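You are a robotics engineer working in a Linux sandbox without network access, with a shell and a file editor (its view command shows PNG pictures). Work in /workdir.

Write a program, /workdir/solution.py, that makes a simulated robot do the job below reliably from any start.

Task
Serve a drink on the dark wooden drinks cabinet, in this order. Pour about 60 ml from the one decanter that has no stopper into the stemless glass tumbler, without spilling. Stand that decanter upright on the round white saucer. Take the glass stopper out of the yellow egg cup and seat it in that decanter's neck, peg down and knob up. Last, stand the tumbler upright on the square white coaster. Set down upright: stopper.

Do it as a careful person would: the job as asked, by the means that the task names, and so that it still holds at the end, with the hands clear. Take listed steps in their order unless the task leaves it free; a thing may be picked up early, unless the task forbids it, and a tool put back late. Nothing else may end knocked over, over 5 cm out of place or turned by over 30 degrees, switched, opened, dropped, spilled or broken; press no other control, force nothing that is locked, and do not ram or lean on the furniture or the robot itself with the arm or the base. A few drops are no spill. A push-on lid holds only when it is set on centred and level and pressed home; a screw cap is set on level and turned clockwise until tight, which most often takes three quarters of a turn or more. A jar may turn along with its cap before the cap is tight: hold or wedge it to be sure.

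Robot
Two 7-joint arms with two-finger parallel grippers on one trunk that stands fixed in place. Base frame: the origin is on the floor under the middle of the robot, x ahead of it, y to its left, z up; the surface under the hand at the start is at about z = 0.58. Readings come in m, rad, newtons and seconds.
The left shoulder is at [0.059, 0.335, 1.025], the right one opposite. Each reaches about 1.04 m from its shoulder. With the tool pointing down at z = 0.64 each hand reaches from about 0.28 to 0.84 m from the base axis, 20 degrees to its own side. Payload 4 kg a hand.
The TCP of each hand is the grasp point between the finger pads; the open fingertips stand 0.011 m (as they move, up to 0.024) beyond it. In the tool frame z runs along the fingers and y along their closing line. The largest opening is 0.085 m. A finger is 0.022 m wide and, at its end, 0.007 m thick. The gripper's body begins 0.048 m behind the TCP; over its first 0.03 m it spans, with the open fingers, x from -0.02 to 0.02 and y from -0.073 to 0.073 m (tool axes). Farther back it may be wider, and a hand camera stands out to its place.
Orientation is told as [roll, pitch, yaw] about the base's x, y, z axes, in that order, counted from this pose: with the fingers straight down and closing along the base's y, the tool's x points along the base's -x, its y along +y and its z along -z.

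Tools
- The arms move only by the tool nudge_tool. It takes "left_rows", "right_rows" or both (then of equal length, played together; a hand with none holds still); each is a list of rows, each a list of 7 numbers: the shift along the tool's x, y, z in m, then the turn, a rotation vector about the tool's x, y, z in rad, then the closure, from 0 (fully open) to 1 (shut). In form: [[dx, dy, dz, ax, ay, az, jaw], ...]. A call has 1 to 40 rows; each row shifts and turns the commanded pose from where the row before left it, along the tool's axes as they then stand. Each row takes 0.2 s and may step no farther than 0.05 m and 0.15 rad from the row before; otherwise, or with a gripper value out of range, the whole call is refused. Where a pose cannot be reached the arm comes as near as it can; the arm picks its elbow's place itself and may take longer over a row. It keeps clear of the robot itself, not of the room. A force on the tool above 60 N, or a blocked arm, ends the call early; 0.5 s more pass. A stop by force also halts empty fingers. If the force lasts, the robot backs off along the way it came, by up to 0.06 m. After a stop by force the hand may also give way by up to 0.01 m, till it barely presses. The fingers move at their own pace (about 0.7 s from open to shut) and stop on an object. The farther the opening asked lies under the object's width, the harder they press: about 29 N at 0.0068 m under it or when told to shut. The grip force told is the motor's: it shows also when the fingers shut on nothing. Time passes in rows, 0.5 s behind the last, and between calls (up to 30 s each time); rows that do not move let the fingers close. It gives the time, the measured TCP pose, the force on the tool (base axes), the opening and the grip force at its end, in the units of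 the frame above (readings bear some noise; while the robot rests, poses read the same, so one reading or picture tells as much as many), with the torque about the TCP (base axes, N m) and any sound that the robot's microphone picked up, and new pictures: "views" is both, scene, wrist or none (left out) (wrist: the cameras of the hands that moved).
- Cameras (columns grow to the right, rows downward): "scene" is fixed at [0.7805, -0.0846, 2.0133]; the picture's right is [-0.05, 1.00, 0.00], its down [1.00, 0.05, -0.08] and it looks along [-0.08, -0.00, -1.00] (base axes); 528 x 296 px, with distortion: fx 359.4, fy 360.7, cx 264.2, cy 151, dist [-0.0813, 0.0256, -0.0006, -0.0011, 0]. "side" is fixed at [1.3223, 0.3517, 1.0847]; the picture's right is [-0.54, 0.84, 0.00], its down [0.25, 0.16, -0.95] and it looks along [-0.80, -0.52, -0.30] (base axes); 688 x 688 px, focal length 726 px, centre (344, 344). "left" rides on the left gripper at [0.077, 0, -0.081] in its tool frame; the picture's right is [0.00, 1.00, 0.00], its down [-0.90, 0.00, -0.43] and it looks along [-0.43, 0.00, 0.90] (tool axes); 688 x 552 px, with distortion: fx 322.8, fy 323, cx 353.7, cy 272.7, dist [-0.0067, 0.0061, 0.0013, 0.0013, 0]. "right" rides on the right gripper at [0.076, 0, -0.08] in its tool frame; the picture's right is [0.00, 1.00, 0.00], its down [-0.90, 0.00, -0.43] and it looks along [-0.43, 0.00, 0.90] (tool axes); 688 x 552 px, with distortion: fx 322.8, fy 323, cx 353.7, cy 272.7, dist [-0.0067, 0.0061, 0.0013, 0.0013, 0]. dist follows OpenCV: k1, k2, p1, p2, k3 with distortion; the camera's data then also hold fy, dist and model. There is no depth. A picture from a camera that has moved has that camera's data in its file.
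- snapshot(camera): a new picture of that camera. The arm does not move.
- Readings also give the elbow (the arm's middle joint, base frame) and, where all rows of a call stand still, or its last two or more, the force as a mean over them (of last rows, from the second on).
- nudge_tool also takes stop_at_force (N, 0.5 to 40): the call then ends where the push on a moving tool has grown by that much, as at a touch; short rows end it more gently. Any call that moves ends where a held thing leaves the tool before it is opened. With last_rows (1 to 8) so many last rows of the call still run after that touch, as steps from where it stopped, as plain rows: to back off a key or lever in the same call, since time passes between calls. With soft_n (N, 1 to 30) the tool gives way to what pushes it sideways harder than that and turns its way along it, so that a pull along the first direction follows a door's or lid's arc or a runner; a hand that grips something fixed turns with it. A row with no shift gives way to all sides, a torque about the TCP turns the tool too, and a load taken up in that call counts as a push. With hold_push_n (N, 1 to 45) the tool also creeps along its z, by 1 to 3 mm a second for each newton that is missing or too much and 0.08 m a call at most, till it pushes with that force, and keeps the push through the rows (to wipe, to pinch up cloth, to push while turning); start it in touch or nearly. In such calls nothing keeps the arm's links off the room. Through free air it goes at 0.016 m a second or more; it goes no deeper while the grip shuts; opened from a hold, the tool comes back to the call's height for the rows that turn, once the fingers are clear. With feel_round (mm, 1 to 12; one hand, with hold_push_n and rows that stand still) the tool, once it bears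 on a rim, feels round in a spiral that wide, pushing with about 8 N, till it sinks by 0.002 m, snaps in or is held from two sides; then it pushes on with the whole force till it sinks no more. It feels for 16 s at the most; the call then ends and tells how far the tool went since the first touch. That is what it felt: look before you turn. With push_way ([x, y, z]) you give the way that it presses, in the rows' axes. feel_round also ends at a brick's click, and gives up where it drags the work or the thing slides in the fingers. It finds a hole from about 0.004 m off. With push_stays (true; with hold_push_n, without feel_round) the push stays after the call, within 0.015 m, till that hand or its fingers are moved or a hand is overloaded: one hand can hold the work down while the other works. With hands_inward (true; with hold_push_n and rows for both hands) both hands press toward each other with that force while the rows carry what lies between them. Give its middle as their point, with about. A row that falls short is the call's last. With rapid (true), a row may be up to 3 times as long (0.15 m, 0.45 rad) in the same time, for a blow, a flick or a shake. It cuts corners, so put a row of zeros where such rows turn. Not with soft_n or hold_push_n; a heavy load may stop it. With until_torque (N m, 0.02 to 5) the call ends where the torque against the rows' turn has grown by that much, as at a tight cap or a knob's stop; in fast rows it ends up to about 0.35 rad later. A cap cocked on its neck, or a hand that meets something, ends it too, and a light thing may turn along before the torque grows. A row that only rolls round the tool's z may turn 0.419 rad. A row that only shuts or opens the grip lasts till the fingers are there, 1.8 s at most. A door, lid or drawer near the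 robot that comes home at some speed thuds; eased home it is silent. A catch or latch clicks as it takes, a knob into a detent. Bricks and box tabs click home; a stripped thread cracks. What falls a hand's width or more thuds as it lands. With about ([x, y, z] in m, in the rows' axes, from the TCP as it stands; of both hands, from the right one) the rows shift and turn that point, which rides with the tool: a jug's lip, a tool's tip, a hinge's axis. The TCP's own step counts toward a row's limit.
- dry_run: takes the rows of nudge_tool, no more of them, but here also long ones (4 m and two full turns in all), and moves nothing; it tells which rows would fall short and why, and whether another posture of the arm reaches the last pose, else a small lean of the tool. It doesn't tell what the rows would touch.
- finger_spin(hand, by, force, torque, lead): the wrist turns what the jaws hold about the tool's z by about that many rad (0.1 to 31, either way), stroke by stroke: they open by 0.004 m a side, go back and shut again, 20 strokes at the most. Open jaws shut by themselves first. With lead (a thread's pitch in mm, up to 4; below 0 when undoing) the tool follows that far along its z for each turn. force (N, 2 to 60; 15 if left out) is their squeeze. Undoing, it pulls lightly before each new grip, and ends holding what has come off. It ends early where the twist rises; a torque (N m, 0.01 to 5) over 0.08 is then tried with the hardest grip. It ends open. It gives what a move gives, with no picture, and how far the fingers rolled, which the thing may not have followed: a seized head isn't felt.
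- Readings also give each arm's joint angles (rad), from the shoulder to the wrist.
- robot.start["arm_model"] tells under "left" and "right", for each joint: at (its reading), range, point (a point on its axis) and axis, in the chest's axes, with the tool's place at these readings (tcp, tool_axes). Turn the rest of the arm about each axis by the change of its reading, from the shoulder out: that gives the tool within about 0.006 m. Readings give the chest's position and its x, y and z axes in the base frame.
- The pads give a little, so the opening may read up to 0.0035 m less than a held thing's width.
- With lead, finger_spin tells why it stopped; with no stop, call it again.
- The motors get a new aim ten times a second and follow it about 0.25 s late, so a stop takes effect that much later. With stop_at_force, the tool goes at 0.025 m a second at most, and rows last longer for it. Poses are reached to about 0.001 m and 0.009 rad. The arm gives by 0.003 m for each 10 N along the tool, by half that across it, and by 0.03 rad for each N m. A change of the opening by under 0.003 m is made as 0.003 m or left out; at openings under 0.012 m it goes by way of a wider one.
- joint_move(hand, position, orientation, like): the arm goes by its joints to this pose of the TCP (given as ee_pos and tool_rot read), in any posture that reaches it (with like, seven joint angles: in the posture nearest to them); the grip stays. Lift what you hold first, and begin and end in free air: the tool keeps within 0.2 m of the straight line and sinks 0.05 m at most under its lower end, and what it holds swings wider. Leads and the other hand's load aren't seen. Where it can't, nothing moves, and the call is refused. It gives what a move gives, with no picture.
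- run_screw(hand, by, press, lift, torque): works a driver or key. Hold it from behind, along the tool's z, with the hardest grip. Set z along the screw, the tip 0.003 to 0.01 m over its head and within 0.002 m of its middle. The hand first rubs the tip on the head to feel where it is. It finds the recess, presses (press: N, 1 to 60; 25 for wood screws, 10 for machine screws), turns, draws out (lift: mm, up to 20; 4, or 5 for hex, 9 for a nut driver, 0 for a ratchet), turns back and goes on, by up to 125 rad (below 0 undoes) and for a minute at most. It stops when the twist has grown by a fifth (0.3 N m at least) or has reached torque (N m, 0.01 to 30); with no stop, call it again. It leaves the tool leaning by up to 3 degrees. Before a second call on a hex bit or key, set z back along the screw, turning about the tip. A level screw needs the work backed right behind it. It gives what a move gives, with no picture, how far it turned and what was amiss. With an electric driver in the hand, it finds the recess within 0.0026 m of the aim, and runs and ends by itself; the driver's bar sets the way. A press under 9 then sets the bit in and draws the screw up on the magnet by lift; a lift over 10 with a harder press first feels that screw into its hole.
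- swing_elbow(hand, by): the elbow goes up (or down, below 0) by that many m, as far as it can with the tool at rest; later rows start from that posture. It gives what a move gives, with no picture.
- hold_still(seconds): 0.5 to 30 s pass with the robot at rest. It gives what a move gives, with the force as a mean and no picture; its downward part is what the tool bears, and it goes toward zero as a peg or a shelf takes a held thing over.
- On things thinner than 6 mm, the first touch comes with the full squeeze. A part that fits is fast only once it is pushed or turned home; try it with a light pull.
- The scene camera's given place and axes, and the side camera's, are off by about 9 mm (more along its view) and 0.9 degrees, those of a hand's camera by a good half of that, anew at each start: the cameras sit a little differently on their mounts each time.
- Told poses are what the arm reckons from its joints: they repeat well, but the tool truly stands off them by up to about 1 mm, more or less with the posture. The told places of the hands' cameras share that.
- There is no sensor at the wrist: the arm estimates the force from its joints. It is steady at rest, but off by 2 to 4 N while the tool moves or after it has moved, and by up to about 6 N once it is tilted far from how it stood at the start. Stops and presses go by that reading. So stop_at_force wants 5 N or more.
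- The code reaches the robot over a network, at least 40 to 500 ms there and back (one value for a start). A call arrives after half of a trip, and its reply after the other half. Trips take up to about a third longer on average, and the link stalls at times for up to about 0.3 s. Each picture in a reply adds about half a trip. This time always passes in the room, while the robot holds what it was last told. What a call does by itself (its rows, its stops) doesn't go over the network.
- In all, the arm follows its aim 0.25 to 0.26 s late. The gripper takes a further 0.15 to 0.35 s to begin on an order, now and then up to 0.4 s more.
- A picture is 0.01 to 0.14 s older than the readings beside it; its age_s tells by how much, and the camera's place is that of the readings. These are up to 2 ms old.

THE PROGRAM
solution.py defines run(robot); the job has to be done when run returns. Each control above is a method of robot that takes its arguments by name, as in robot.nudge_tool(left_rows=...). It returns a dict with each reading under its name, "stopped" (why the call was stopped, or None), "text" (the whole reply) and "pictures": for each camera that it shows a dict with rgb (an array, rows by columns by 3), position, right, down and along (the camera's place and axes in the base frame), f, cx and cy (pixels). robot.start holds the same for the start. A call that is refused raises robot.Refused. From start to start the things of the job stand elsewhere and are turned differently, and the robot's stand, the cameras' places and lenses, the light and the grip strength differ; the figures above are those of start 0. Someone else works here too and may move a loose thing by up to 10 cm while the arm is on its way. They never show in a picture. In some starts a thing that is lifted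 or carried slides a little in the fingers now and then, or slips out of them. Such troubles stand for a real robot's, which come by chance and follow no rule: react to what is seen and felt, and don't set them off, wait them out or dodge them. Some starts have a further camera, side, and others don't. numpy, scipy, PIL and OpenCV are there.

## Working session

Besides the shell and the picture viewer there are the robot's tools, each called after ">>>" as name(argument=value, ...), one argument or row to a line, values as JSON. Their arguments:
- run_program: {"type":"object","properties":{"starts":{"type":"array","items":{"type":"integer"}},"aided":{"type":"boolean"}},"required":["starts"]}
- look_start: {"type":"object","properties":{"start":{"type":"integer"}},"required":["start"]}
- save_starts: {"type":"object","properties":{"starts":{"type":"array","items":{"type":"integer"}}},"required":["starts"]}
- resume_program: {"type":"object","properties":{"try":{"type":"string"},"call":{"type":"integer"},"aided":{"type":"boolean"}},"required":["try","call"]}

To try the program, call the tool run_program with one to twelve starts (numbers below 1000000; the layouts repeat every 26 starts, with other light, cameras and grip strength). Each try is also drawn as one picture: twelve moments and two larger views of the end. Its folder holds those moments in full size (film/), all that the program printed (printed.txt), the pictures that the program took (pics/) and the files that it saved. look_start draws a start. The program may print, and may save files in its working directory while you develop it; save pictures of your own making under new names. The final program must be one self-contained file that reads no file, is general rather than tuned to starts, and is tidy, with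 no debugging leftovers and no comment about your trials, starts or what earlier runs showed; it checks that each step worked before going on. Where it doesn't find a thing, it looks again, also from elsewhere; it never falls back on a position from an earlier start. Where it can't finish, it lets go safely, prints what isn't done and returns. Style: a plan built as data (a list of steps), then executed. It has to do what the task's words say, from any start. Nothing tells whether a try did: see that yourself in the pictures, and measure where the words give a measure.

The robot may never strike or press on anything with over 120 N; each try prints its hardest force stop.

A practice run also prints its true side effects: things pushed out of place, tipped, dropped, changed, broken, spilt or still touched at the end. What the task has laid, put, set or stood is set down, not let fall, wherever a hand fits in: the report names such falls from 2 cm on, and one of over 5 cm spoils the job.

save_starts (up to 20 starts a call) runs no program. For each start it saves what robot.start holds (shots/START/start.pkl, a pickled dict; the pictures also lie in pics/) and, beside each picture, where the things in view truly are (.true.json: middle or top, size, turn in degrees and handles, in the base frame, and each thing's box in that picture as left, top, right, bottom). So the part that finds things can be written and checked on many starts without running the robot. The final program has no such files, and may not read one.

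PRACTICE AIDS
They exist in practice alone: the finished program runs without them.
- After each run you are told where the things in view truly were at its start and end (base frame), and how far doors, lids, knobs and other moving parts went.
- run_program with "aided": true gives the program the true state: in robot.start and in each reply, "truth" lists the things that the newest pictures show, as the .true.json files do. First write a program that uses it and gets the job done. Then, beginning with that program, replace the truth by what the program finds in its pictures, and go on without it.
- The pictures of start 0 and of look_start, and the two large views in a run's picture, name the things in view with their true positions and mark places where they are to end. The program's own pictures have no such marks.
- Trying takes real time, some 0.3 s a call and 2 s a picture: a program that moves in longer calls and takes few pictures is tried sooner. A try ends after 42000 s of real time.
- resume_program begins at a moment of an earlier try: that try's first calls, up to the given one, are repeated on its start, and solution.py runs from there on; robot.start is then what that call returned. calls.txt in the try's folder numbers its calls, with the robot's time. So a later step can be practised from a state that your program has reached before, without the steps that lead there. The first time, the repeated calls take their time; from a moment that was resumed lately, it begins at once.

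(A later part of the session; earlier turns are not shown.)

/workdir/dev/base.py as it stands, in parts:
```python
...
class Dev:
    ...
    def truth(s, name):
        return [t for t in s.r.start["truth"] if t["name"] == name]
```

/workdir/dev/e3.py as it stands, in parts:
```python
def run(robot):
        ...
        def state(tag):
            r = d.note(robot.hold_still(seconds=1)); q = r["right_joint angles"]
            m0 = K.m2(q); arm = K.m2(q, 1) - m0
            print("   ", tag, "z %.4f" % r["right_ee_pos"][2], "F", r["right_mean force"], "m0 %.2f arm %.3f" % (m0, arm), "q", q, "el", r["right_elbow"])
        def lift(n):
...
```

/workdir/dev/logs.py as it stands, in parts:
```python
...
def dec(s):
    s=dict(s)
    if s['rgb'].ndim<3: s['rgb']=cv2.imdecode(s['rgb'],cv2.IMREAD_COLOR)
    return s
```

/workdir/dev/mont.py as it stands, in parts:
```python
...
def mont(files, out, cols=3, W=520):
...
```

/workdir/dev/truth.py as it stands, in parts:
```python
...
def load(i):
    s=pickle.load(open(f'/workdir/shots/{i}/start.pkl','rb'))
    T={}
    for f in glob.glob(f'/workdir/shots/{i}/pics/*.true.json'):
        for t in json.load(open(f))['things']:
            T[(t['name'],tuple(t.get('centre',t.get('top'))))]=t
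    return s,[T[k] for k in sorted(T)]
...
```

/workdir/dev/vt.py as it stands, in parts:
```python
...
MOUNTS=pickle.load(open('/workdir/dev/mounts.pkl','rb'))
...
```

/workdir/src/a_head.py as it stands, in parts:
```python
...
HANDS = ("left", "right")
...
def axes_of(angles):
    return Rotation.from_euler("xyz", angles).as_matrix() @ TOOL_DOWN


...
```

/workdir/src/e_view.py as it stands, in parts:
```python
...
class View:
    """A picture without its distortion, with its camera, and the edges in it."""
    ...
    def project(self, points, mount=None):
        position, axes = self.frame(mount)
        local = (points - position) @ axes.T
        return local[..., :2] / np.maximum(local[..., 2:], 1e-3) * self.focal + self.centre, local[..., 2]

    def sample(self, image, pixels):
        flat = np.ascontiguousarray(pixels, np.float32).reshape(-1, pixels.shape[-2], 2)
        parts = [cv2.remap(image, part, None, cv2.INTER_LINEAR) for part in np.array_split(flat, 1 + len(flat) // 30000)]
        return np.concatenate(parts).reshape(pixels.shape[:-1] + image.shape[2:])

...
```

```bash
cd /workdir && grep -n "def watch" -A 22 src/h_job.py | tail -18; cat dev/logger.py dev/logs.py dev/vt.py dev/ba.py dev/truth.py dev/world.py dev/truth_eyes.py dev/mont.py
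```

```text
127-            self.travel(hand, views)
128-        else:
129-            self.park(hand, clear_of)
130-        return len(views) > 0
131-
132-    # ---- looking
133-
134-    def survey(self):
135-        """Find the cabinet, then look along it with both hands and find what stands on it."""
136-        self.room = self.room or self.eyes.find_cabinet()
137-        unknown = Shape("unknown", (), ((0.2, 0.26),))
138-        self.things = [Thing(unknown, self.room.place(0, v)) for v in np.arange(-0.4, 0.41, 0.1)]
139-        pictures = []
140-        for v_left, v_right in ((0.3, -0.25), (0.1, 0.0), (-0.1, 0.25)):
141-            for hand, v in zip(HANDS, (v_left, v_right)):
142-                planner = self.planner(hand, self.body(other(hand)))
143-                views = planner.views(self.room.place(0, v), (50, 60, 70), (0.48, 0.55), self.things, rolls=(0, 180))
144-                if len(views):


import pickle, time, traceback
class Logged:
    """dev only: keeps replies, pictures and truth"""
    def __init__(s, robot):
        s.r = robot; s.start = robot.start; s.Refused = robot.Refused; s.log = []; s.shots = []; s.known = []; s.state = {}
        s.keep('start', {}, robot.start)
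    def keep(s, name, kw, r):
        s.state.update({k: v for k, v in r.items() if k not in ('pictures', 'truth', 'text')})
        T = r.get('truth') or []
        names = {t['name'] for t in T if t['name'] != 'sherry glass'}
        new = [t for t in T if t['name'] == 'sherry glass']
        s.known = [t for t in s.known if t['name'] not in names and not (t['name'] == 'sherry glass' and any(apart(t['centre'], n['centre']) < 0.03 for n in new))] + list(T)
        import inspect
        tag = '/'.join(f.function for f in inspect.stack(0)[2:9] if f.function not in ('call', 'f', '<listcomp>', 'run', 'picture', 'trace', 'plain_run', '<module>'))
        s.log.append((name, tag, kw, {k: v for k, v in r.items() if k not in ('pictures',)}))
        for c, p in (r.get('pictures') or {}).items():
            s.shots.append(dict(p, rgb=cv2.imencode('.png', p['rgb'])[1], camera=c, tag=tag, call=len(s.log) - 1, truth=T, known=list(s.known), state=dict(s.state)))
        if r.get('stopped') and 'stop_at_force' not in kw: print('STOPPED', tag, r['stopped'])
    def __getattr__(s, name):
        def f(**kw):
            r = getattr(s.r, name)(**kw); s.keep(name, kw, r); return r
        return f
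plain_run = run
def run(robot):
    L = Logged(robot)
    try:
        plain_run(L)
    except Exception:
        traceback.print_exc(file=__import__('sys').stdout)
    finally:
        print('calls', len(L.log), 'pictures', len(L.shots), 't', L.state['t'], 'cpu', round(time.process_time()))
        pickle.dump(dict(log=L.log, shots=L.shots), open('dump.pkl', 'wb'))
import pickle, cv2, numpy as np
def load(run):
    D=pickle.load(open(f'/workdir/runs/{run}/dump.pkl','rb'))
    return D['log'],D['shots']
def dec(s):
    s=dict(s)
    if s['rgb'].ndim<3: s['rgb']=cv2.imdecode(s['rgb'],cv2.IMREAD_COLOR)
    return s
# vision test helpers
import sys,time; sys.path.insert(0,'/workdir/dev')
import logs
for _f in ('a_head','b_things','c_arm','d_plan','e_view','f_eyes'):
    try: exec(open(f'/workdir/src/{_f}.py').read())
    except FileNotFoundError: pass
exec(open('/workdir/dev/world.py').read())
def tr(s,name,key='known'):
    return [t for t in s[key] if t['name']==name]
def tfoot(t):
    return at_height(t['top'],TOP) if 'top' in t else at_height(t['centre'],t['foot_top_z'][0])
def draw(view,P,im=None,col=(0,0,255),k=1):
    if im is None: im=cv2.resize(view.rgb[:,:,::-1].astype(np.uint8),None,fx=k,fy=k,interpolation=cv2.INTER_CUBIC)
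    for u,v in view.project(np.asarray(P).reshape(-1,3))[0]:
        if abs(u)<3000 and abs(v)<3000: cv2.circle(im,(int(((u+.5)*k-.5)*16),int(((v+.5)*k-.5)*16)),14,col,-1,cv2.LINE_AA,4)
    return im
def side(view,foot,w=0.07,z0=-0.01,z1=0.22,s=4000,grid=True):
    d=(foot-view.frame()[0])*[1,1,0]; d/=np.linalg.norm(d); r=np.array([d[1],-d[0],0])
    a=np.arange(-w,w,1/s); z=np.arange(z1,z0,-1/s)
    P=foot+a[None,:,None]*r+z[:,None,None]*UP
    uv=view.project(P)[0].astype(np.float32)
    im=cv2.remap(view.rgb[:,:,::-1].copy(),uv,None,cv2.INTER_CUBIC).clip(0,255).astype(np.uint8)
    if grid:
      for zz in np.arange(0,z1,0.01):
        y=int((z1-zz)*s); cv2.putText(im,'%d'%round(zz*1000),(2,y+4),0,0.4,(0,0,255))
        for aa in np.arange(-0.06,0.061,0.01): cv2.circle(im,(int((aa+w)*s),y),1,(0,0,255),-1)
    return im
import pickle
MOUNTS=pickle.load(open('/workdir/dev/mounts.pkl','rb'))
def sight(s,foot,z):
    d=foot+z*UP-s['position']; return np.linalg.norm(d),np.degrees(np.arctan2(-d[2],np.hypot(*d[:2]))),d@s['along']/np.linalg.norm(d), (d@s['down'])/(d@s['along'])
exec(open('/workdir/dev/vt.py').read())
# dev: true mounts from saucer + coaster + cabinet edges with true places
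import pickle
def edge_obs(v,P,Nout,sign,rng):
    uv,d=v.project(P); n=unit(v.project(P+Nout*1e-3)[0]-uv); 
    return uv,n
def outline(s,v,par):
    sau=tfoot(tr(s,'saucer')[0]); co=tr(s,'marble coaster')[0]; eye=v.frame()[0]
    out=[]
    a=np.linspace(0,2*np.pi,40,endpoint=False); n=np.c_[np.cos(a),np.sin(a),0*a]
    out.append((sau+n*par[0]+UP*par[1],n,np.cross(UP,n),-1))
    for k in range(4):
        n=level(co['yaw']+90*k); t=np.cross(UP,n); c=tfoot(co)+n*par[2]
        z=0.001 if (eye-c)@n>0 else 0.0075
        out.append((c+UP*z+np.outer(np.linspace(-.035,.035,8),t),np.tile(n,(8,1)),np.tile(t,(8,1)),-1))
    return [np.concatenate([o[i] for o in out]) for i in range(3)]
res={}
for run in sys.argv[1:]:
    L,S=logs.load(run); mounts={c:np.zeros(6) for c in ('left','right','scene','side')}
    S=[s for s in S if s['camera'] in HANDS and 'meter' not in s['tag']]
    for s in S:
        if not tr(s,'saucer'): s['known']=S[8]['known']
    V=[View(logs.dec(s),mounts) for s in S]; par=np.array([0.066,0.016,0.045])
    for rng in (10,6,3,2,2):
        obs=[]
        for s,v in zip(S,V):
            P,N,T=outline(s,v,par); uv,d=v.project(P); t=unit(v.project(P+T*1e-3)[0]-uv); n=np.c_[t[:,1],-t[:,0]]
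            n*=np.sign(dot(n,v.project(P+N*1e-3)[0]-uv))[:,None]
            o=np.arange(-rng-1,rng+1.01,0.25); g=v.sample(cv2.GaussianBlur(v.rgb[...,2],(0,0),0.7),uv[:,None]+n[:,None]*o[:,None])
            dg=g[:,:-4]-g[:,4:]; k=dg.argmax(1); ok=(dg.max(1)>12)&(k>0)&(k<dg.shape[1]-1)&(d>0.05)&(uv>10).all(1)&(uv<[678,400]).all(1)
            if ok.sum()>20: obs.append((s,v,np.flatnonzero(ok),(uv+n*o[k+2][:,None])[ok],n[ok]))
        def r(x,per=False):
            out=[dot(v.project(outline(s,v,x[12:])[0][i],x[:6] if v.camera=='left' else x[6:12])[0]-q,n) for s,v,i,q,n in obs]
            return out if per else np.concatenate(out+[x[:12]/np.tile([.01]*3+[.005]*3,2),(x[12:]-[.066,.016,.045])/.001])
        x=least_squares(r,np.r_[mounts['left'],mounts['right'],par],loss='cauchy',f_scale=1.0,x_scale=0.001,max_nfev=8).x
        mounts['left'][:],mounts['right'][:],par=x[:6],x[6:12],x[12:]
    print(run,np.round(x*1000,1),'per view',[round(float(np.median(np.abs(a))),1) for a in r(x,True)])
    res[run]=mounts
try: old=pickle.load(open('/workdir/dev/mounts.pkl','rb'))
except Exception: old={}
pickle.dump({**old,**res},open('/workdir/dev/mounts.pkl','wb'))
import pickle, json, glob, numpy as np
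def load(i):
    s=pickle.load(open(f'/workdir/shots/{i}/start.pkl','rb'))
    T={}
    for f in glob.glob(f'/workdir/shots/{i}/pics/*.true.json'):
        for t in json.load(open(f))['things']:
            T[(t['name'],tuple(t.get('centre',t.get('top'))))]=t
    return s,[T[k] for k in sorted(T)]
def frame(T):
    g=lambda n:[t for t in T if t['name']==n]
    a=np.radians(g('sherry glass')[0]['yaw']); R=np.array([[np.cos(a),-np.sin(a)],[np.sin(a),np.cos(a)]])
    b=g('brandy decanter stopper')+g('brandy decanter')
    o=np.array(b[0]['centre'][:2]) if b else np.array(g('sherry decanter stopper')[0]['centre'][:2])-R@[-0.19,0.44]
    return o,R
# truth -> Room and Things (needs the program's names in scope)
def truth_world(T, start=None):
    names={'sherry decanter':DECANTER,'tumbler':TUMBLER,'sherry decanter stopper':STOPPER,'marble coaster':COASTER,'sherry glass':GLASS}
    things=[]
    for t in T:
        if t['name'] in names: things.append(Thing(names[t['name']],at_height(t['centre'],t['foot_top_z'][0])))
        if t['name']=='saucer': things.append(Thing(SAUCER,at_height(t['top'],TOP)))
    st=[t for t in T if t['name']=='sherry decanter stopper'][0]
    yaw=[t for t in T if t['name']=='sherry glass'][0]['yaw']
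    room=Room(at_height(st['centre'],0)-(-0.11*level(yaw)+0.23*level(yaw+90)),yaw)
    things+=[Thing(EGG_CUP,at_height(st['centre'],TOP)),Thing(STOPPERED,room.place(0.08,-0.21)),Thing(STOPPERED,room.place(0.08,-0.37))]
    return room,things


class Eyes:
    def __init__(self, hands):
        self.hands = hands
    def known(self):
        return self.hands.robot.known
    def find_cabinet(self):
        return truth_world(self.known())[0]
    def find_all(self, pictures):
        return truth_world(self.known())
    def find_again(self, thing, things, pictures):
        names = {'decanter': 'sherry decanter', 'tumbler': 'tumbler', 'stopper': 'sherry decanter stopper', 'coaster': 'marble coaster', 'saucer': 'saucer'}
        t = [t for t in self.known() if t['name'] == names[thing.name]][0]
        thing.foot = at_height(t['top'], TOP) if 'top' in t else at_height(t['centre'], t['foot_top_z'][0])
        if thing.name == 'stopper' and thing.foot[2] < 0.65:
            [t for t in things if t.name == 'egg cup'][0].foot = at_height(thing.foot, TOP)
    def see_in_hand(self, hold, picture):
        names = {'decanter': 'sherry decanter', 'tumbler': 'tumbler', 'stopper': 'sherry decanter stopper'}
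        t = [t for t in self.known() if t['name'] == names[hold.thing.name]][0]
        p, R = self.hands.pose(hold.hand)
        centre = (np.array(t['centre']) - p) @ R
        print('in hand', hold.thing.name, 'shift', np.round(1000 * (centre - hold.foot - hold.up * hold.thing.height / 2), 1), 'tilt', t['tilt'], 'w', self.hands.width(hold.hand), self.hands.readings[hold.hand + '_grip_force'])
    def gauge(self, tumbler, picture):
        import cv2
        d = tumbler.foot + 0.02 * UP - picture['position']; z = d @ picture['along']
        u, v = int(picture['cx'] + picture['f'] * (d @ picture['right']) / z), int(picture['cy'] + picture['f'] * (d @ picture['down']) / z)
        r = int(0.03 * picture['f'] / z)
        crop = lambda p: cv2.blur(p['rgb'][v - r:v + r, u - r:u + r, 0].astype(float), (3, 3))
        ref = crop(picture)
        def seen(p):
            ratio = crop(p) / ref
            return float(np.mean(ratio / np.percentile(ratio, 80) < 0.8))
        return seen
import sys, glob, cv2, numpy as np, os
def mont(files, out, cols=3, W=520):
    ims=[]
    for f in files:
        im=cv2.imread(f) if isinstance(f,str) else f
        H=int(W*552/688)
        k=min(W/im.shape[1],H/im.shape[0]); r=cv2.resize(im,None,fx=k,fy=k,interpolation=cv2.INTER_AREA)
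        c=np.zeros((H,W,3),np.uint8); c[:r.shape[0],:r.shape[1]]=r[:H,:W]
        if isinstance(f,str): cv2.putText(c,os.path.basename(f),(5,20),0,0.6,(0,0,255),2)
        ims.append(c)
    while len(ims)%cols: ims.append(ims[0]*0)
    cv2.imwrite(out,np.vstack([np.hstack(ims[i:i+cols]) for i in range(0,len(ims),cols)]))
if __name__=="__main__":
    mont(sys.argv[3:],sys.argv[1],int(sys.argv[2]),1560//int(sys.argv[2]))
```

```bash
cd /workdir && cat dev/fake.py dev/fakeall.sh; ls runs/008_start0 runs/008_start0/pics | head -30; ls shots/0 shots/0/pics; du -sh runs shots; df -h /workdir | tail -1
```

```text
# kinematic stand-in robot for testing the job logic with truth eyes
import sys, copy, numpy as np
sys.path.insert(0,'/workdir/dev'); import truth
src=open('/workdir/solution.py').read().split('import pickle, time, traceback')[0]
exec(src)
class Fake:
    class Refused(Exception): pass
    def __init__(s,i):
        s.start,s.known=truth.load(i); s.known=copy.deepcopy(s.known)
        s.arms={h:Arm(s.start['arm_model'][h],np.array(s.start['chest position'])) for h in HANDS}
        s.q={h:np.array(s.start[h+'_joint angles']) for h in HANDS}; s.w=dict.fromkeys(HANDS,0.085); s.held=None; s.n=0
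    def reply(s,stopped=None):
        r=dict(stopped=stopped); s.n+=1
        for h in HANDS:
            p,R=s.arms[h].pose(s.q[h]); r.update({h+'_ee_pos':p,h+'_tool_rot':angles_of(R),h+'_joint angles':s.q[h],h+'_gripper_width':s.w[h],h+'_ft_force':0,h+'_grip_force':0})
        return r
    def hold_still(s,seconds): return s.reply()
    def snapshot(s,camera): return dict(pictures={camera:{}})
    def joint_move(s,hand,position,orientation,like): s.q[hand]=np.array(like); return s.reply()
    def nudge_tool(s,left_rows=None,right_rows=None,stop_at_force=None):
        h='left' if left_rows else 'right'; rows=left_rows or right_rows; assert len(rows)<=40
        p,R=s.arms[h].pose(s.q[h])
        for r in rows:
            assert np.linalg.norm(r[:3])<=0.05 and np.linalg.norm(r[3:6])<=0.15,r
            p=p+R@r[:3]; R=R@turn(r[3:6]); s.q[h]=s.arms[h].approach(s.q[h][None],p[None],R[None],4)[0][0]
            if s.held and s.held[0]==h:
                t=s.held[1]; t['centre']=p+R@s.held[2]; t['foot_top_z']=[t['centre'][2]-t['size'][2]/2,0]
                if stop_at_force and len(rows)>1: break
            if r[6]==1 and not s.held:
                for t in s.known:
                    n={'sherry decanter':'decanter','tumbler':'tumbler','sherry decanter stopper':'stopper'}.get(t['name'])
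                    if n and apart(t['centre'],p)<0.015 and abs(t['foot_top_z'][0]+GRASPS[n].height-p[2])<0.015: s.held=(h,t,(np.array(t['centre'])-p)@R); s.w[h]=GRASPS[n].width
            elif r[6]<1:
                if s.held and s.held[0]==h: s.held[1]['foot_top_z'][0]-=0.008; s.held=None
                s.w[h]=0.085*(1-r[6])
        return s.reply('touch' if stop_at_force and s.held else None)
Eyes.see_in_hand=lambda *a:None
Job.meter=lambda self,tip,*a:tip(105,10)
import time,builtins
for i in [int(a) for a in sys.argv[1:]] or range(26):
    out=[]; print=lambda *a:out.append(' '.join(map(str,a)))
    f=Fake(i); t=time.time(); run(f)
    print=builtins.print
    print(i,f.n,round(time.time()-t),' | '.join(o for o in out if not o.startswith(('touch','done'))),flush=True)
export MALLOC_TRIM_THRESHOLD_=1000000000 MALLOC_MMAP_THRESHOLD_=1000000000 OMP_NUM_THREADS=1 OPENBLAS_NUM_THREADS=1; cd /workdir
(timeout 570 python3 dev/fake.py 0 1 2 3 4 5 6 7 8 9 10 11 12 > /tmp/f1 2>&1 &  timeout 570 python3 dev/fake.py 13 14 15 16 17 18 19 20 21 22 23 24 25 > /tmp/f2 2>&1; wait); cat /tmp/f1 /tmp/f2 | cut -c1-420
runs/008_start0:
calls.txt
dump.pkl
film
film.png
pics
printed.txt
solution.py

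runs/008_start0/pics:
000_left.json
000_left.png
000_right.json
000_right.png
000_scene.json
000_scene.png
000_side.json
000_side.png
003_left.json
003_left.png
006_left.json
006_left.png
010_right.json
010_right.png
012_left.json
012_left.png
014_right.json
014_right.png
017_left.json
017_left.png
shots/0:
pics
start.pkl

shots/0/pics:
000_left.json
000_left.png
000_left.true.json
000_right.json
000_right.png
000_right.true.json
000_scene.json
000_scene.png
000_scene.true.json
000_side.json
000_side.png
000_side.true.json
455M	runs
153M	shots
/dev/vda        252G  2.1G   80G   3% /
```

View /workdir/start0/pics/000_side.png

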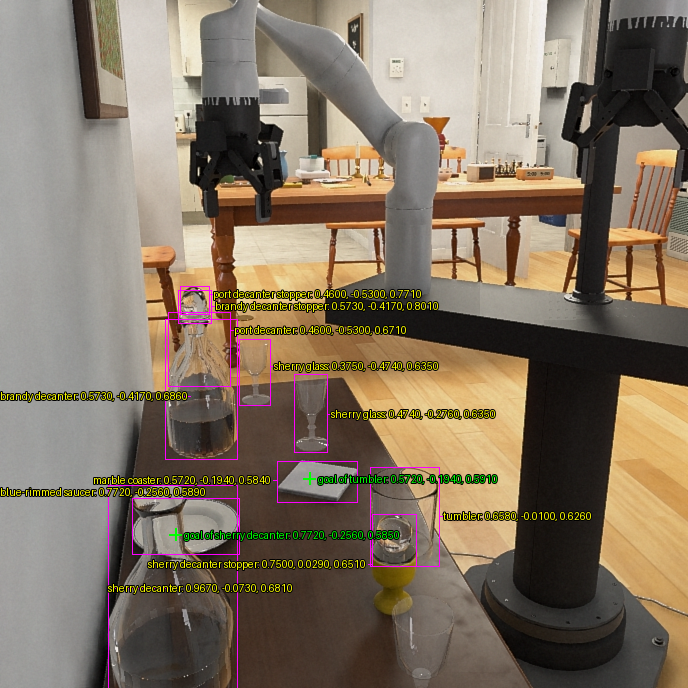

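View /workdir/start0/pics/000_scene.png

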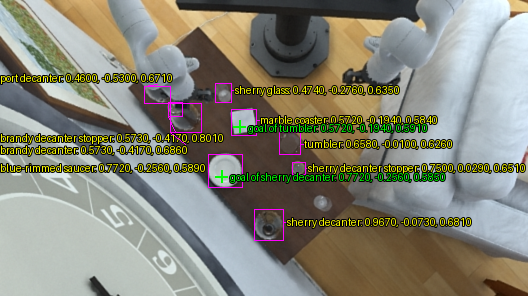

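```bash
cd /workdir && python3 - <<'E'
import sys; sys.path.insert(0,'dev')
import truth, cv2, numpy as np
ims=[]
for i in range(26):
    s,T=truth.load(i)
    im=s['pictures']['scene']['rgb'][:,:,::-1].copy(); cv2.putText(im,str(i),(5,25),0,0.8,(0,0,255),2); ims.append(cv2.resize(im,(396,222),interpolation=cv2.INTER_AREA))
    print(i,len([t for t in T if t['name']=='sherry glass']),sorted({t['foot_top_z'][0] for t in T if 'foot_top_z' in t})[:2],np.round(s['pictures']['scene']['position'],2),s['pictures']['scene']['rgb'].shape[:2],round(s['pictures']['scene']['f']),'side' in s['pictures'],s['pictures']['left']['rgb'].shape[:2],round(s['pictures']['left']['f']), np.round(s['left_ee_pos'][2],2),np.round(s['right_ee_pos'][2],2))
ims+=[ims[0]*0]*2
cv2.imwrite('/tmp/a.png',np.vstack([np.hstack(ims[i:i+4]) for i in range(0,28,4)]))
E
```

```text
0 2 [0.58, 0.617] [ 0.78 -0.08  2.01] (296, 528) 359 True (552, 688) 323 1.02 0.96
1 2 [0.58, 0.617] [0.86 0.08 1.61] (296, 528) 247 True (552, 688) 323 0.97 1.06
2 2 [0.58, 0.617] [0.69 0.73 1.65] (296, 528) 219 True (552, 688) 323 1.05 1.04
3 2 [0.58, 0.617] [0.84 0.15 1.64] (296, 528) 273 True (552, 688) 323 1.02 0.96
4 2 [0.58, 0.617] [0.63 0.53 2.02] (296, 528) 366 True (552, 688) 323 1.06 1.01
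5 2 [0.58, 0.617] [0.83 0.05 1.62] (296, 528) 257 True (552, 688) 323 1.03 0.97
6 2 [0.58, 0.617] [0.81 0.   1.64] (296, 528) 209 True (552, 688) 323 0.99 0.96
7 1 [0.58, 0.617] [0.88 0.05 1.68] (296, 528) 233 True (552, 688) 323 1.06 1.06
8 2 [0.58, 0.617] [0.91 0.05 1.82] (296, 528) 277 True (552, 688) 323 1.05 0.99
9 1 [0.58, 0.617] [0.96 0.05 1.59] (296, 528) 232 True (552, 688) 323 1.01 1.02
10 2 [0.58, 0.617] [ 0.79 -0.11  1.64] (296, 528) 224 True (552, 688) 323 1.01 1.01
11 2 [0.58, 0.617] [ 0.84 -0.01  2.  ] (296, 528) 341 True (552, 688) 323 1.03 0.97
12 2 [0.58, 0.617] [0.47 0.28 1.74] (296, 528) 273 True (552, 688) 323 1.06 1.02
13 2 [0.58, 0.617] [0.97 0.02 1.93] (296, 528) 369 True (552, 688) 323 1.01 0.98
14 1 [0.58, 0.617] [0.66 0.67 1.67] (296, 528) 205 True (552, 688) 323 0.98 1.06
15 1 [0.58, 0.617] [ 0.89 -0.14  1.64] (296, 528) 274 True (552, 688) 323 1.03 1.02
16 2 [0.58, 0.617] [ 0.86 -0.09  1.63] (296, 528) 242 True (552, 688) 323 0.99 0.97
17 2 [0.58, 0.617] [ 0.9  -0.12  1.6 ] (296, 528) 230 True (552, 688) 323 1.06 0.96
18 2 [0.58, 0.617] [0.37 0.18 1.72] (296, 528) 197 True (552, 688) 323 1.0 1.04
19 1 [0.58, 0.617] [0.86 0.2  1.6 ] (296, 528) 259 True (552, 688) 323 1.03 1.05
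20 2 [0.58, 0.617] [ 0.85 -0.05  1.68] (296, 528) 210 True (552, 688) 323 1.01 0.98
21 2 [0.58, 0.617] [ 0.72 -0.    2.09] (296, 528) 296 True (552, 688) 323 1.0 1.03
22 2 [0.58, 0.617] [0.89 0.07 2.04] (296, 528) 322 True (552, 688) 323 1.05 0.97
23 2 [0.58, 0.617] [0.91 0.19 1.58] (296, 528) 287 True (552, 688) 323 0.98 0.96
24 2 [0.58, 0.617] [0.89 0.01 1.62] (296, 528) 256 True (552, 688) 323 0.97 0.97
25 1 [0.58, 0.617] [0.71 0.75 1.99] (296, 528) 330 True (552, 688) 323 0.98 1.06
```

View /tmp/a.png

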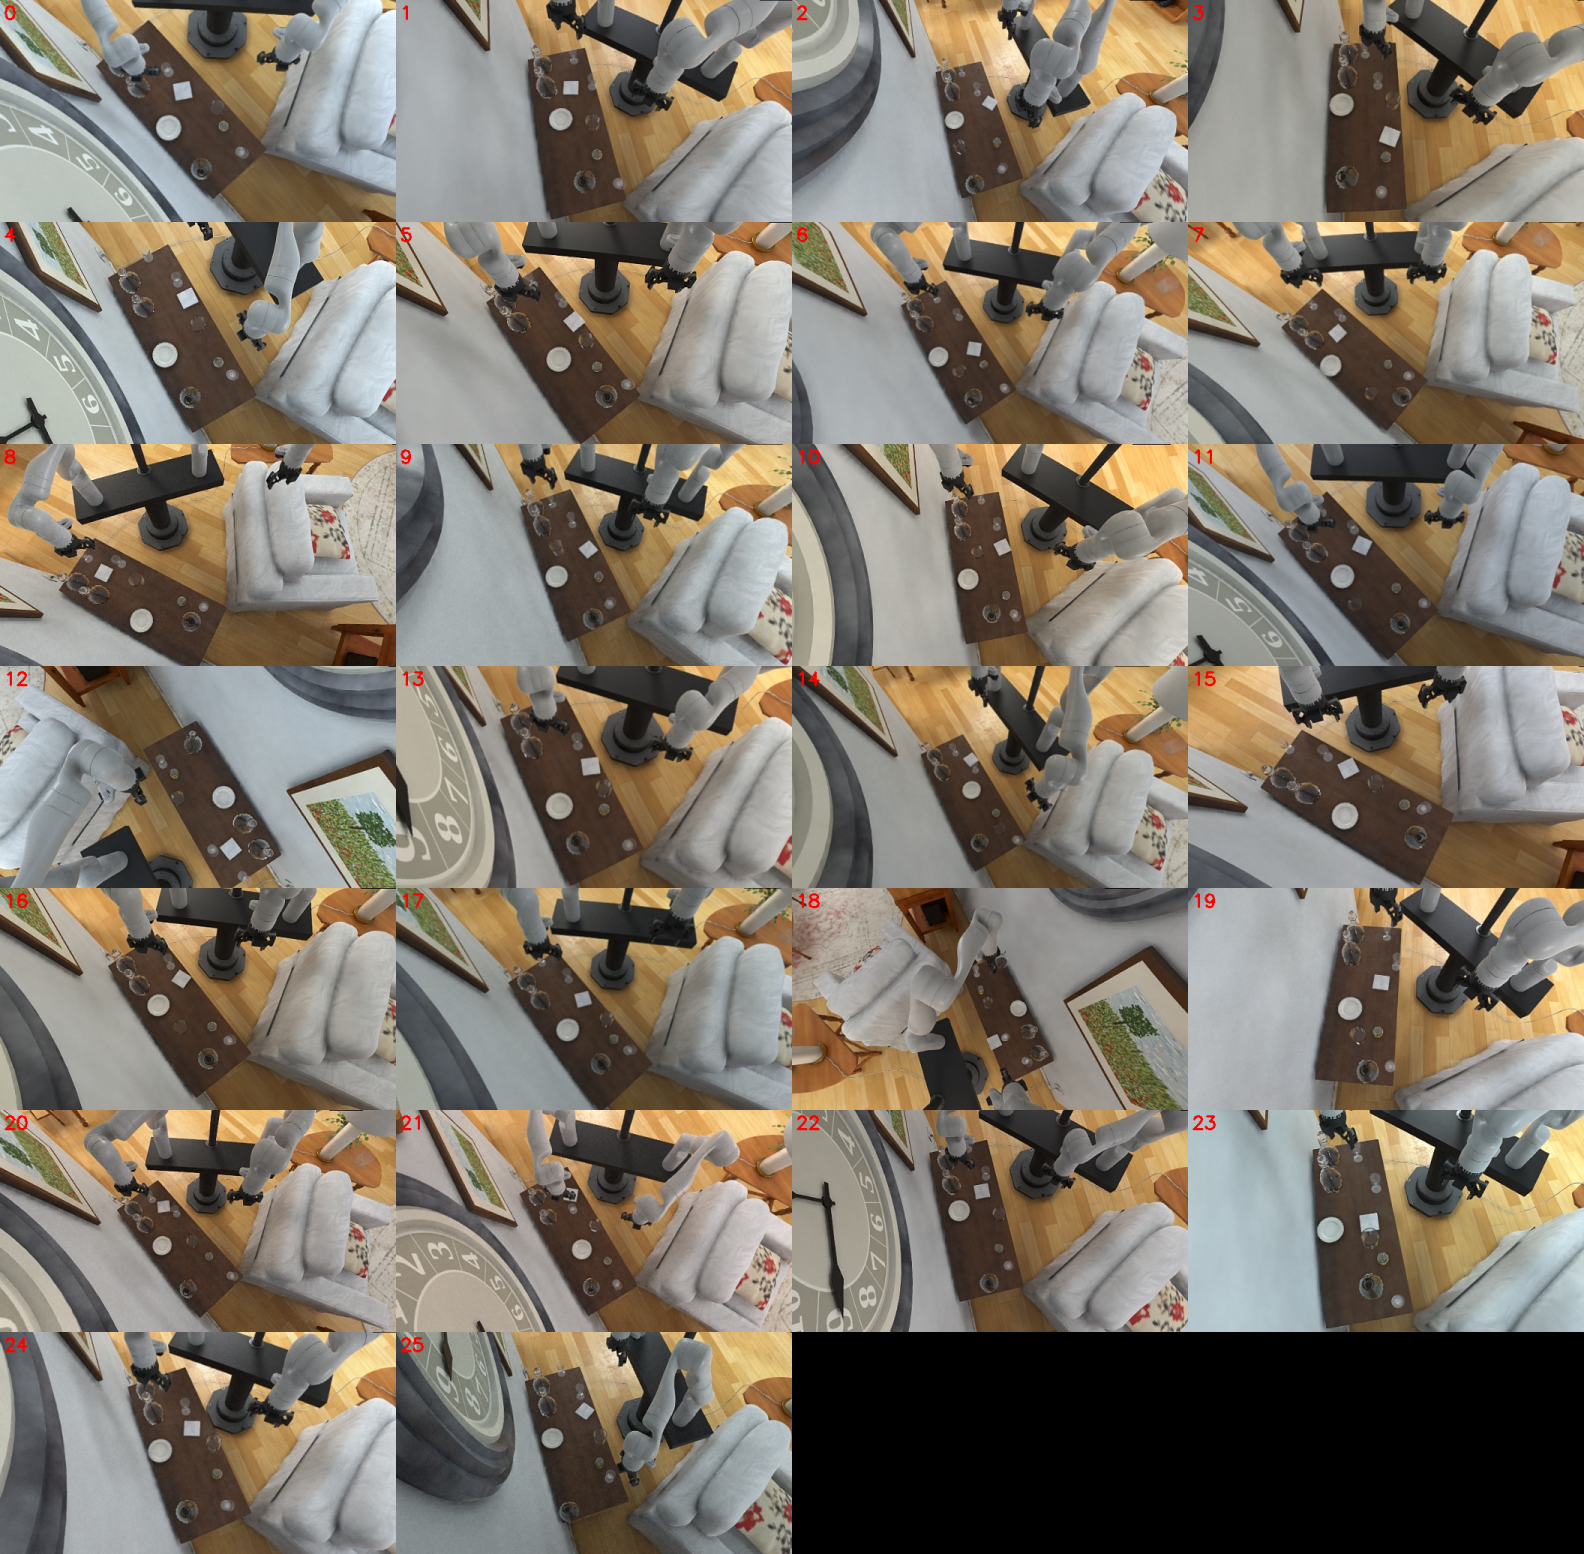

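```bash
cd /workdir && python3 - <<'E'
exec(open('/workdir/dev/vt.py').read())
import mont
L,S=logs.load('008_start3')
for i,s in enumerate(S): print(i,s['camera'],s['tag'][:40],end=' | ')
ims=[logs.dec(s)['rgb'][:,:,::-1] for s in S if 'survey' in s['tag']]
mont.mont(ims[:6],'/tmp/a.png',3,600)
E
```

```text
0 scene _run_code/_run_module_as_main | 1 right _run_code/_run_module_as_main | 2 left _run_code/_run_module_as_main | 3 side _run_code/_run_module_as_main | 4 left survey/_run_code | 5 right survey/_run_code | 6 left survey/_run_code | 7 right survey/_run_code | 8 left survey/_run_code | 9 right survey/_run_code | 10 left confirm/take/pour | 11 right confirm/take/pour | 12 left confirm/take/pour | 13 right confirm/take/pour | 14 left take/pour | 15 right confirm/pour | 16 right confirm/pour | 17 left pour/_run_code | 18 right confirm/pour | 19 right meter/pour | 20 left meter/pour | 21 right meter/pour | 22 right meter/pour | 23 right meter/pour | 24 right meter/pour | 25 right meter/pour | 26 right meter/pour | 27 right meter/pour | 28 right meter/pour | 29 right meter/pour | 30 right meter/pour | 31 left meter/pour | 32 right meter/pour | 33 right meter/pour | 34 right meter/pour | 35 right meter/pour | 36 right meter/pour | 37 right meter/pour | 38 right meter/pour | 39 left put/move/stand | 40 right put/move/stand | 41 left confirm/put/move/stand | 42 right confirm/put/move/stand | 43 left confirm/take/move/stand | 44 right confirm/take/move/stand | 45 left confirm/take/move/stand | 46 right confirm/take/move/stand | 47 right take/move/stand | 48 left confirm/put/move/stand | 49 left confirm/put/move/stand | 50 right put/move/stand | 51 left put/move/stand | 52 left confirm/put/move/stand | 53 right confirm/put/move/stand | 54 left confirm/take/move/stand | 55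 right confirm/take/move/stand | 56 left confirm/take/move/stand | 57 right confirm/take/move/stand | 58 left take/move/stand | 59 right confirm/put/move/stand | 60 right confirm/put/move/stand | 61 left put/move/stand | 62 right put/move/stand | 63 left confirm/put/move/stand | 64 right confirm/put/move/stand | 65 left confirm/take/move/stand | 66 right confirm/take/move/stand | 67 left confirm/take/move/stand | 68 right confirm/take/move/stand | 69 left take/move/stand | 70 right confirm/put/move/stand | 71 right confirm/put/move/stand | 72 left put/move/stand | 73 right put/move/stand | 74 left confirm/put/move/stand | 75 right confirm/put/move/stand | 
```

View /tmp/a.png

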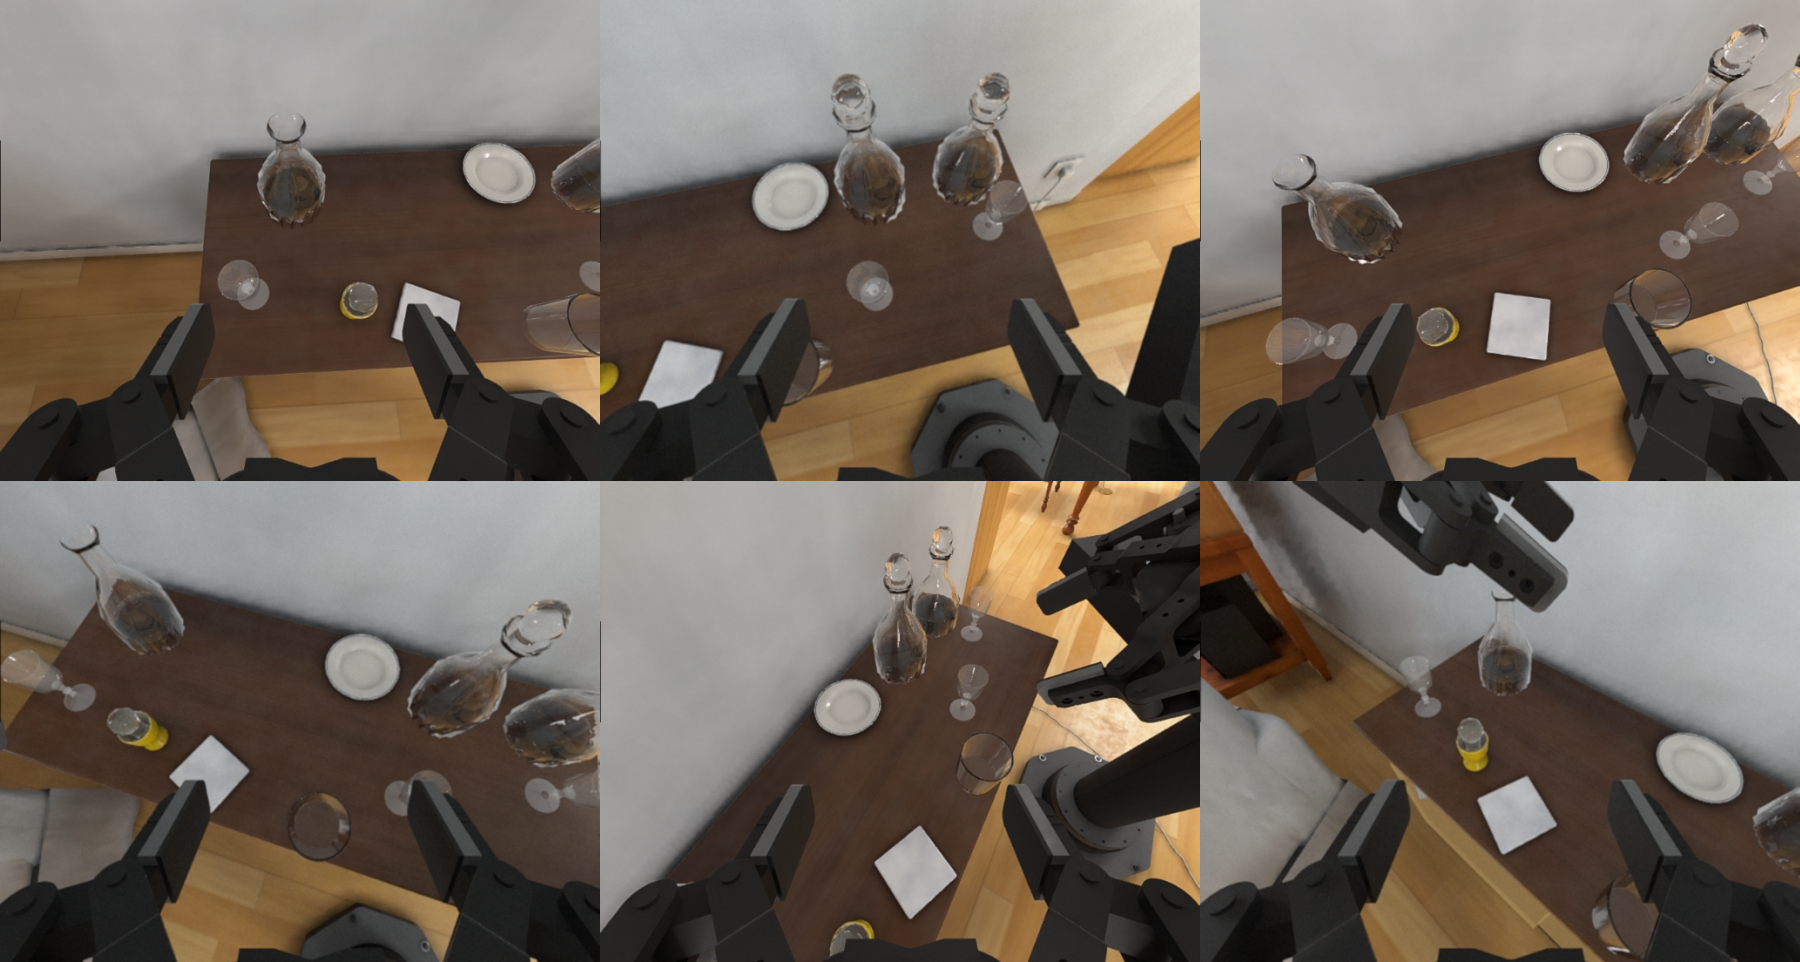

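```bash
cd /workdir && python3 - <<'E'
exec(open('/workdir/dev/vt.py').read())
rows=[]
for run in ('008_start0','008_start2','008_start3','008_start7'):
    L,S=logs.load(run)
    for h in HANDS:
        ss=[s for s in S if s['camera']==h and s['state'][h+'_gripper_width']>0.084][:12]
        acc=[]
        for s in ss:
            v=View(logs.dec(s),MOUNTS[run]); p=np.array(s['state'][h+'_ee_pos']); R=axes_of(s['state'][h+'_tool_rot'])
            ims=[]
            for sd in (-1,1):
                y=sd*np.arange(0.03,0.06,0.0001); z=np.arange(0.02,-0.035,-0.0001)
                P=np.stack(np.broadcast_arrays(0.011,y[None,:],z[:,None]),-1)@R.T+p
                ims.append(v.sample(v.rgb,v.project(P)[0]))
            acc.append(np.hstack([ims[0][:,::-1],ims[1]]))
        im=(np.mean(acc,0)*1.8).clip(0,255).astype(np.uint8)[:,:,::-1].copy()
        for zz in range(-30,20,10):
            for yy in (35,40,45,50,55):
                for sd in (-1,1): cv2.circle(im,(300+sd*(yy-30)*10,(20-zz)*10),2,(0,0,255),-1)
        rows.append(cv2.resize(im,None,fx=.7,fy=.7,interpolation=cv2.INTER_AREA))
        print(run,h,len(ss),ss[0]['state'][h+'_gripper_width'],np.round(MOUNTS[run][h]*1000,1))
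cv2.imwrite('/tmp/a.png',np.vstack([np.hstack(rows[:4]),np.hstack(rows[4:])]))
E
```

```text
008_start0 left 12 0.0853 [ 6.3 -8.5  0.5  5.6 -4.1 -7.2]
008_start0 right 4 0.0853 [  2.3   3.6  -0.4  -3.4  -0.4 -12. ]
008_start2 left 7 0.0851 [-4.4 12.7 -8.6  3.3  4.3  0.3]
008_start2 right 12 0.0851 [-4.7 -8.2  1.6  6.3  3.9 -5.5]
008_start3 left 7 0.0853 [-1.9 -2.9  1.4  0.2 -7.9 -9.4]
008_start3 right 12 0.0853 [ 8.9 -1.9  2.9  0.4 -5.  -1.2]
008_start7 left 12 0.0851 [ 5.8  1.9  0.7 -1.3  0.7  1.1]
008_start7 right 12 0.0851 [ 4.5 -5.3  2.8  0.9 -5.4 -1.7]
```

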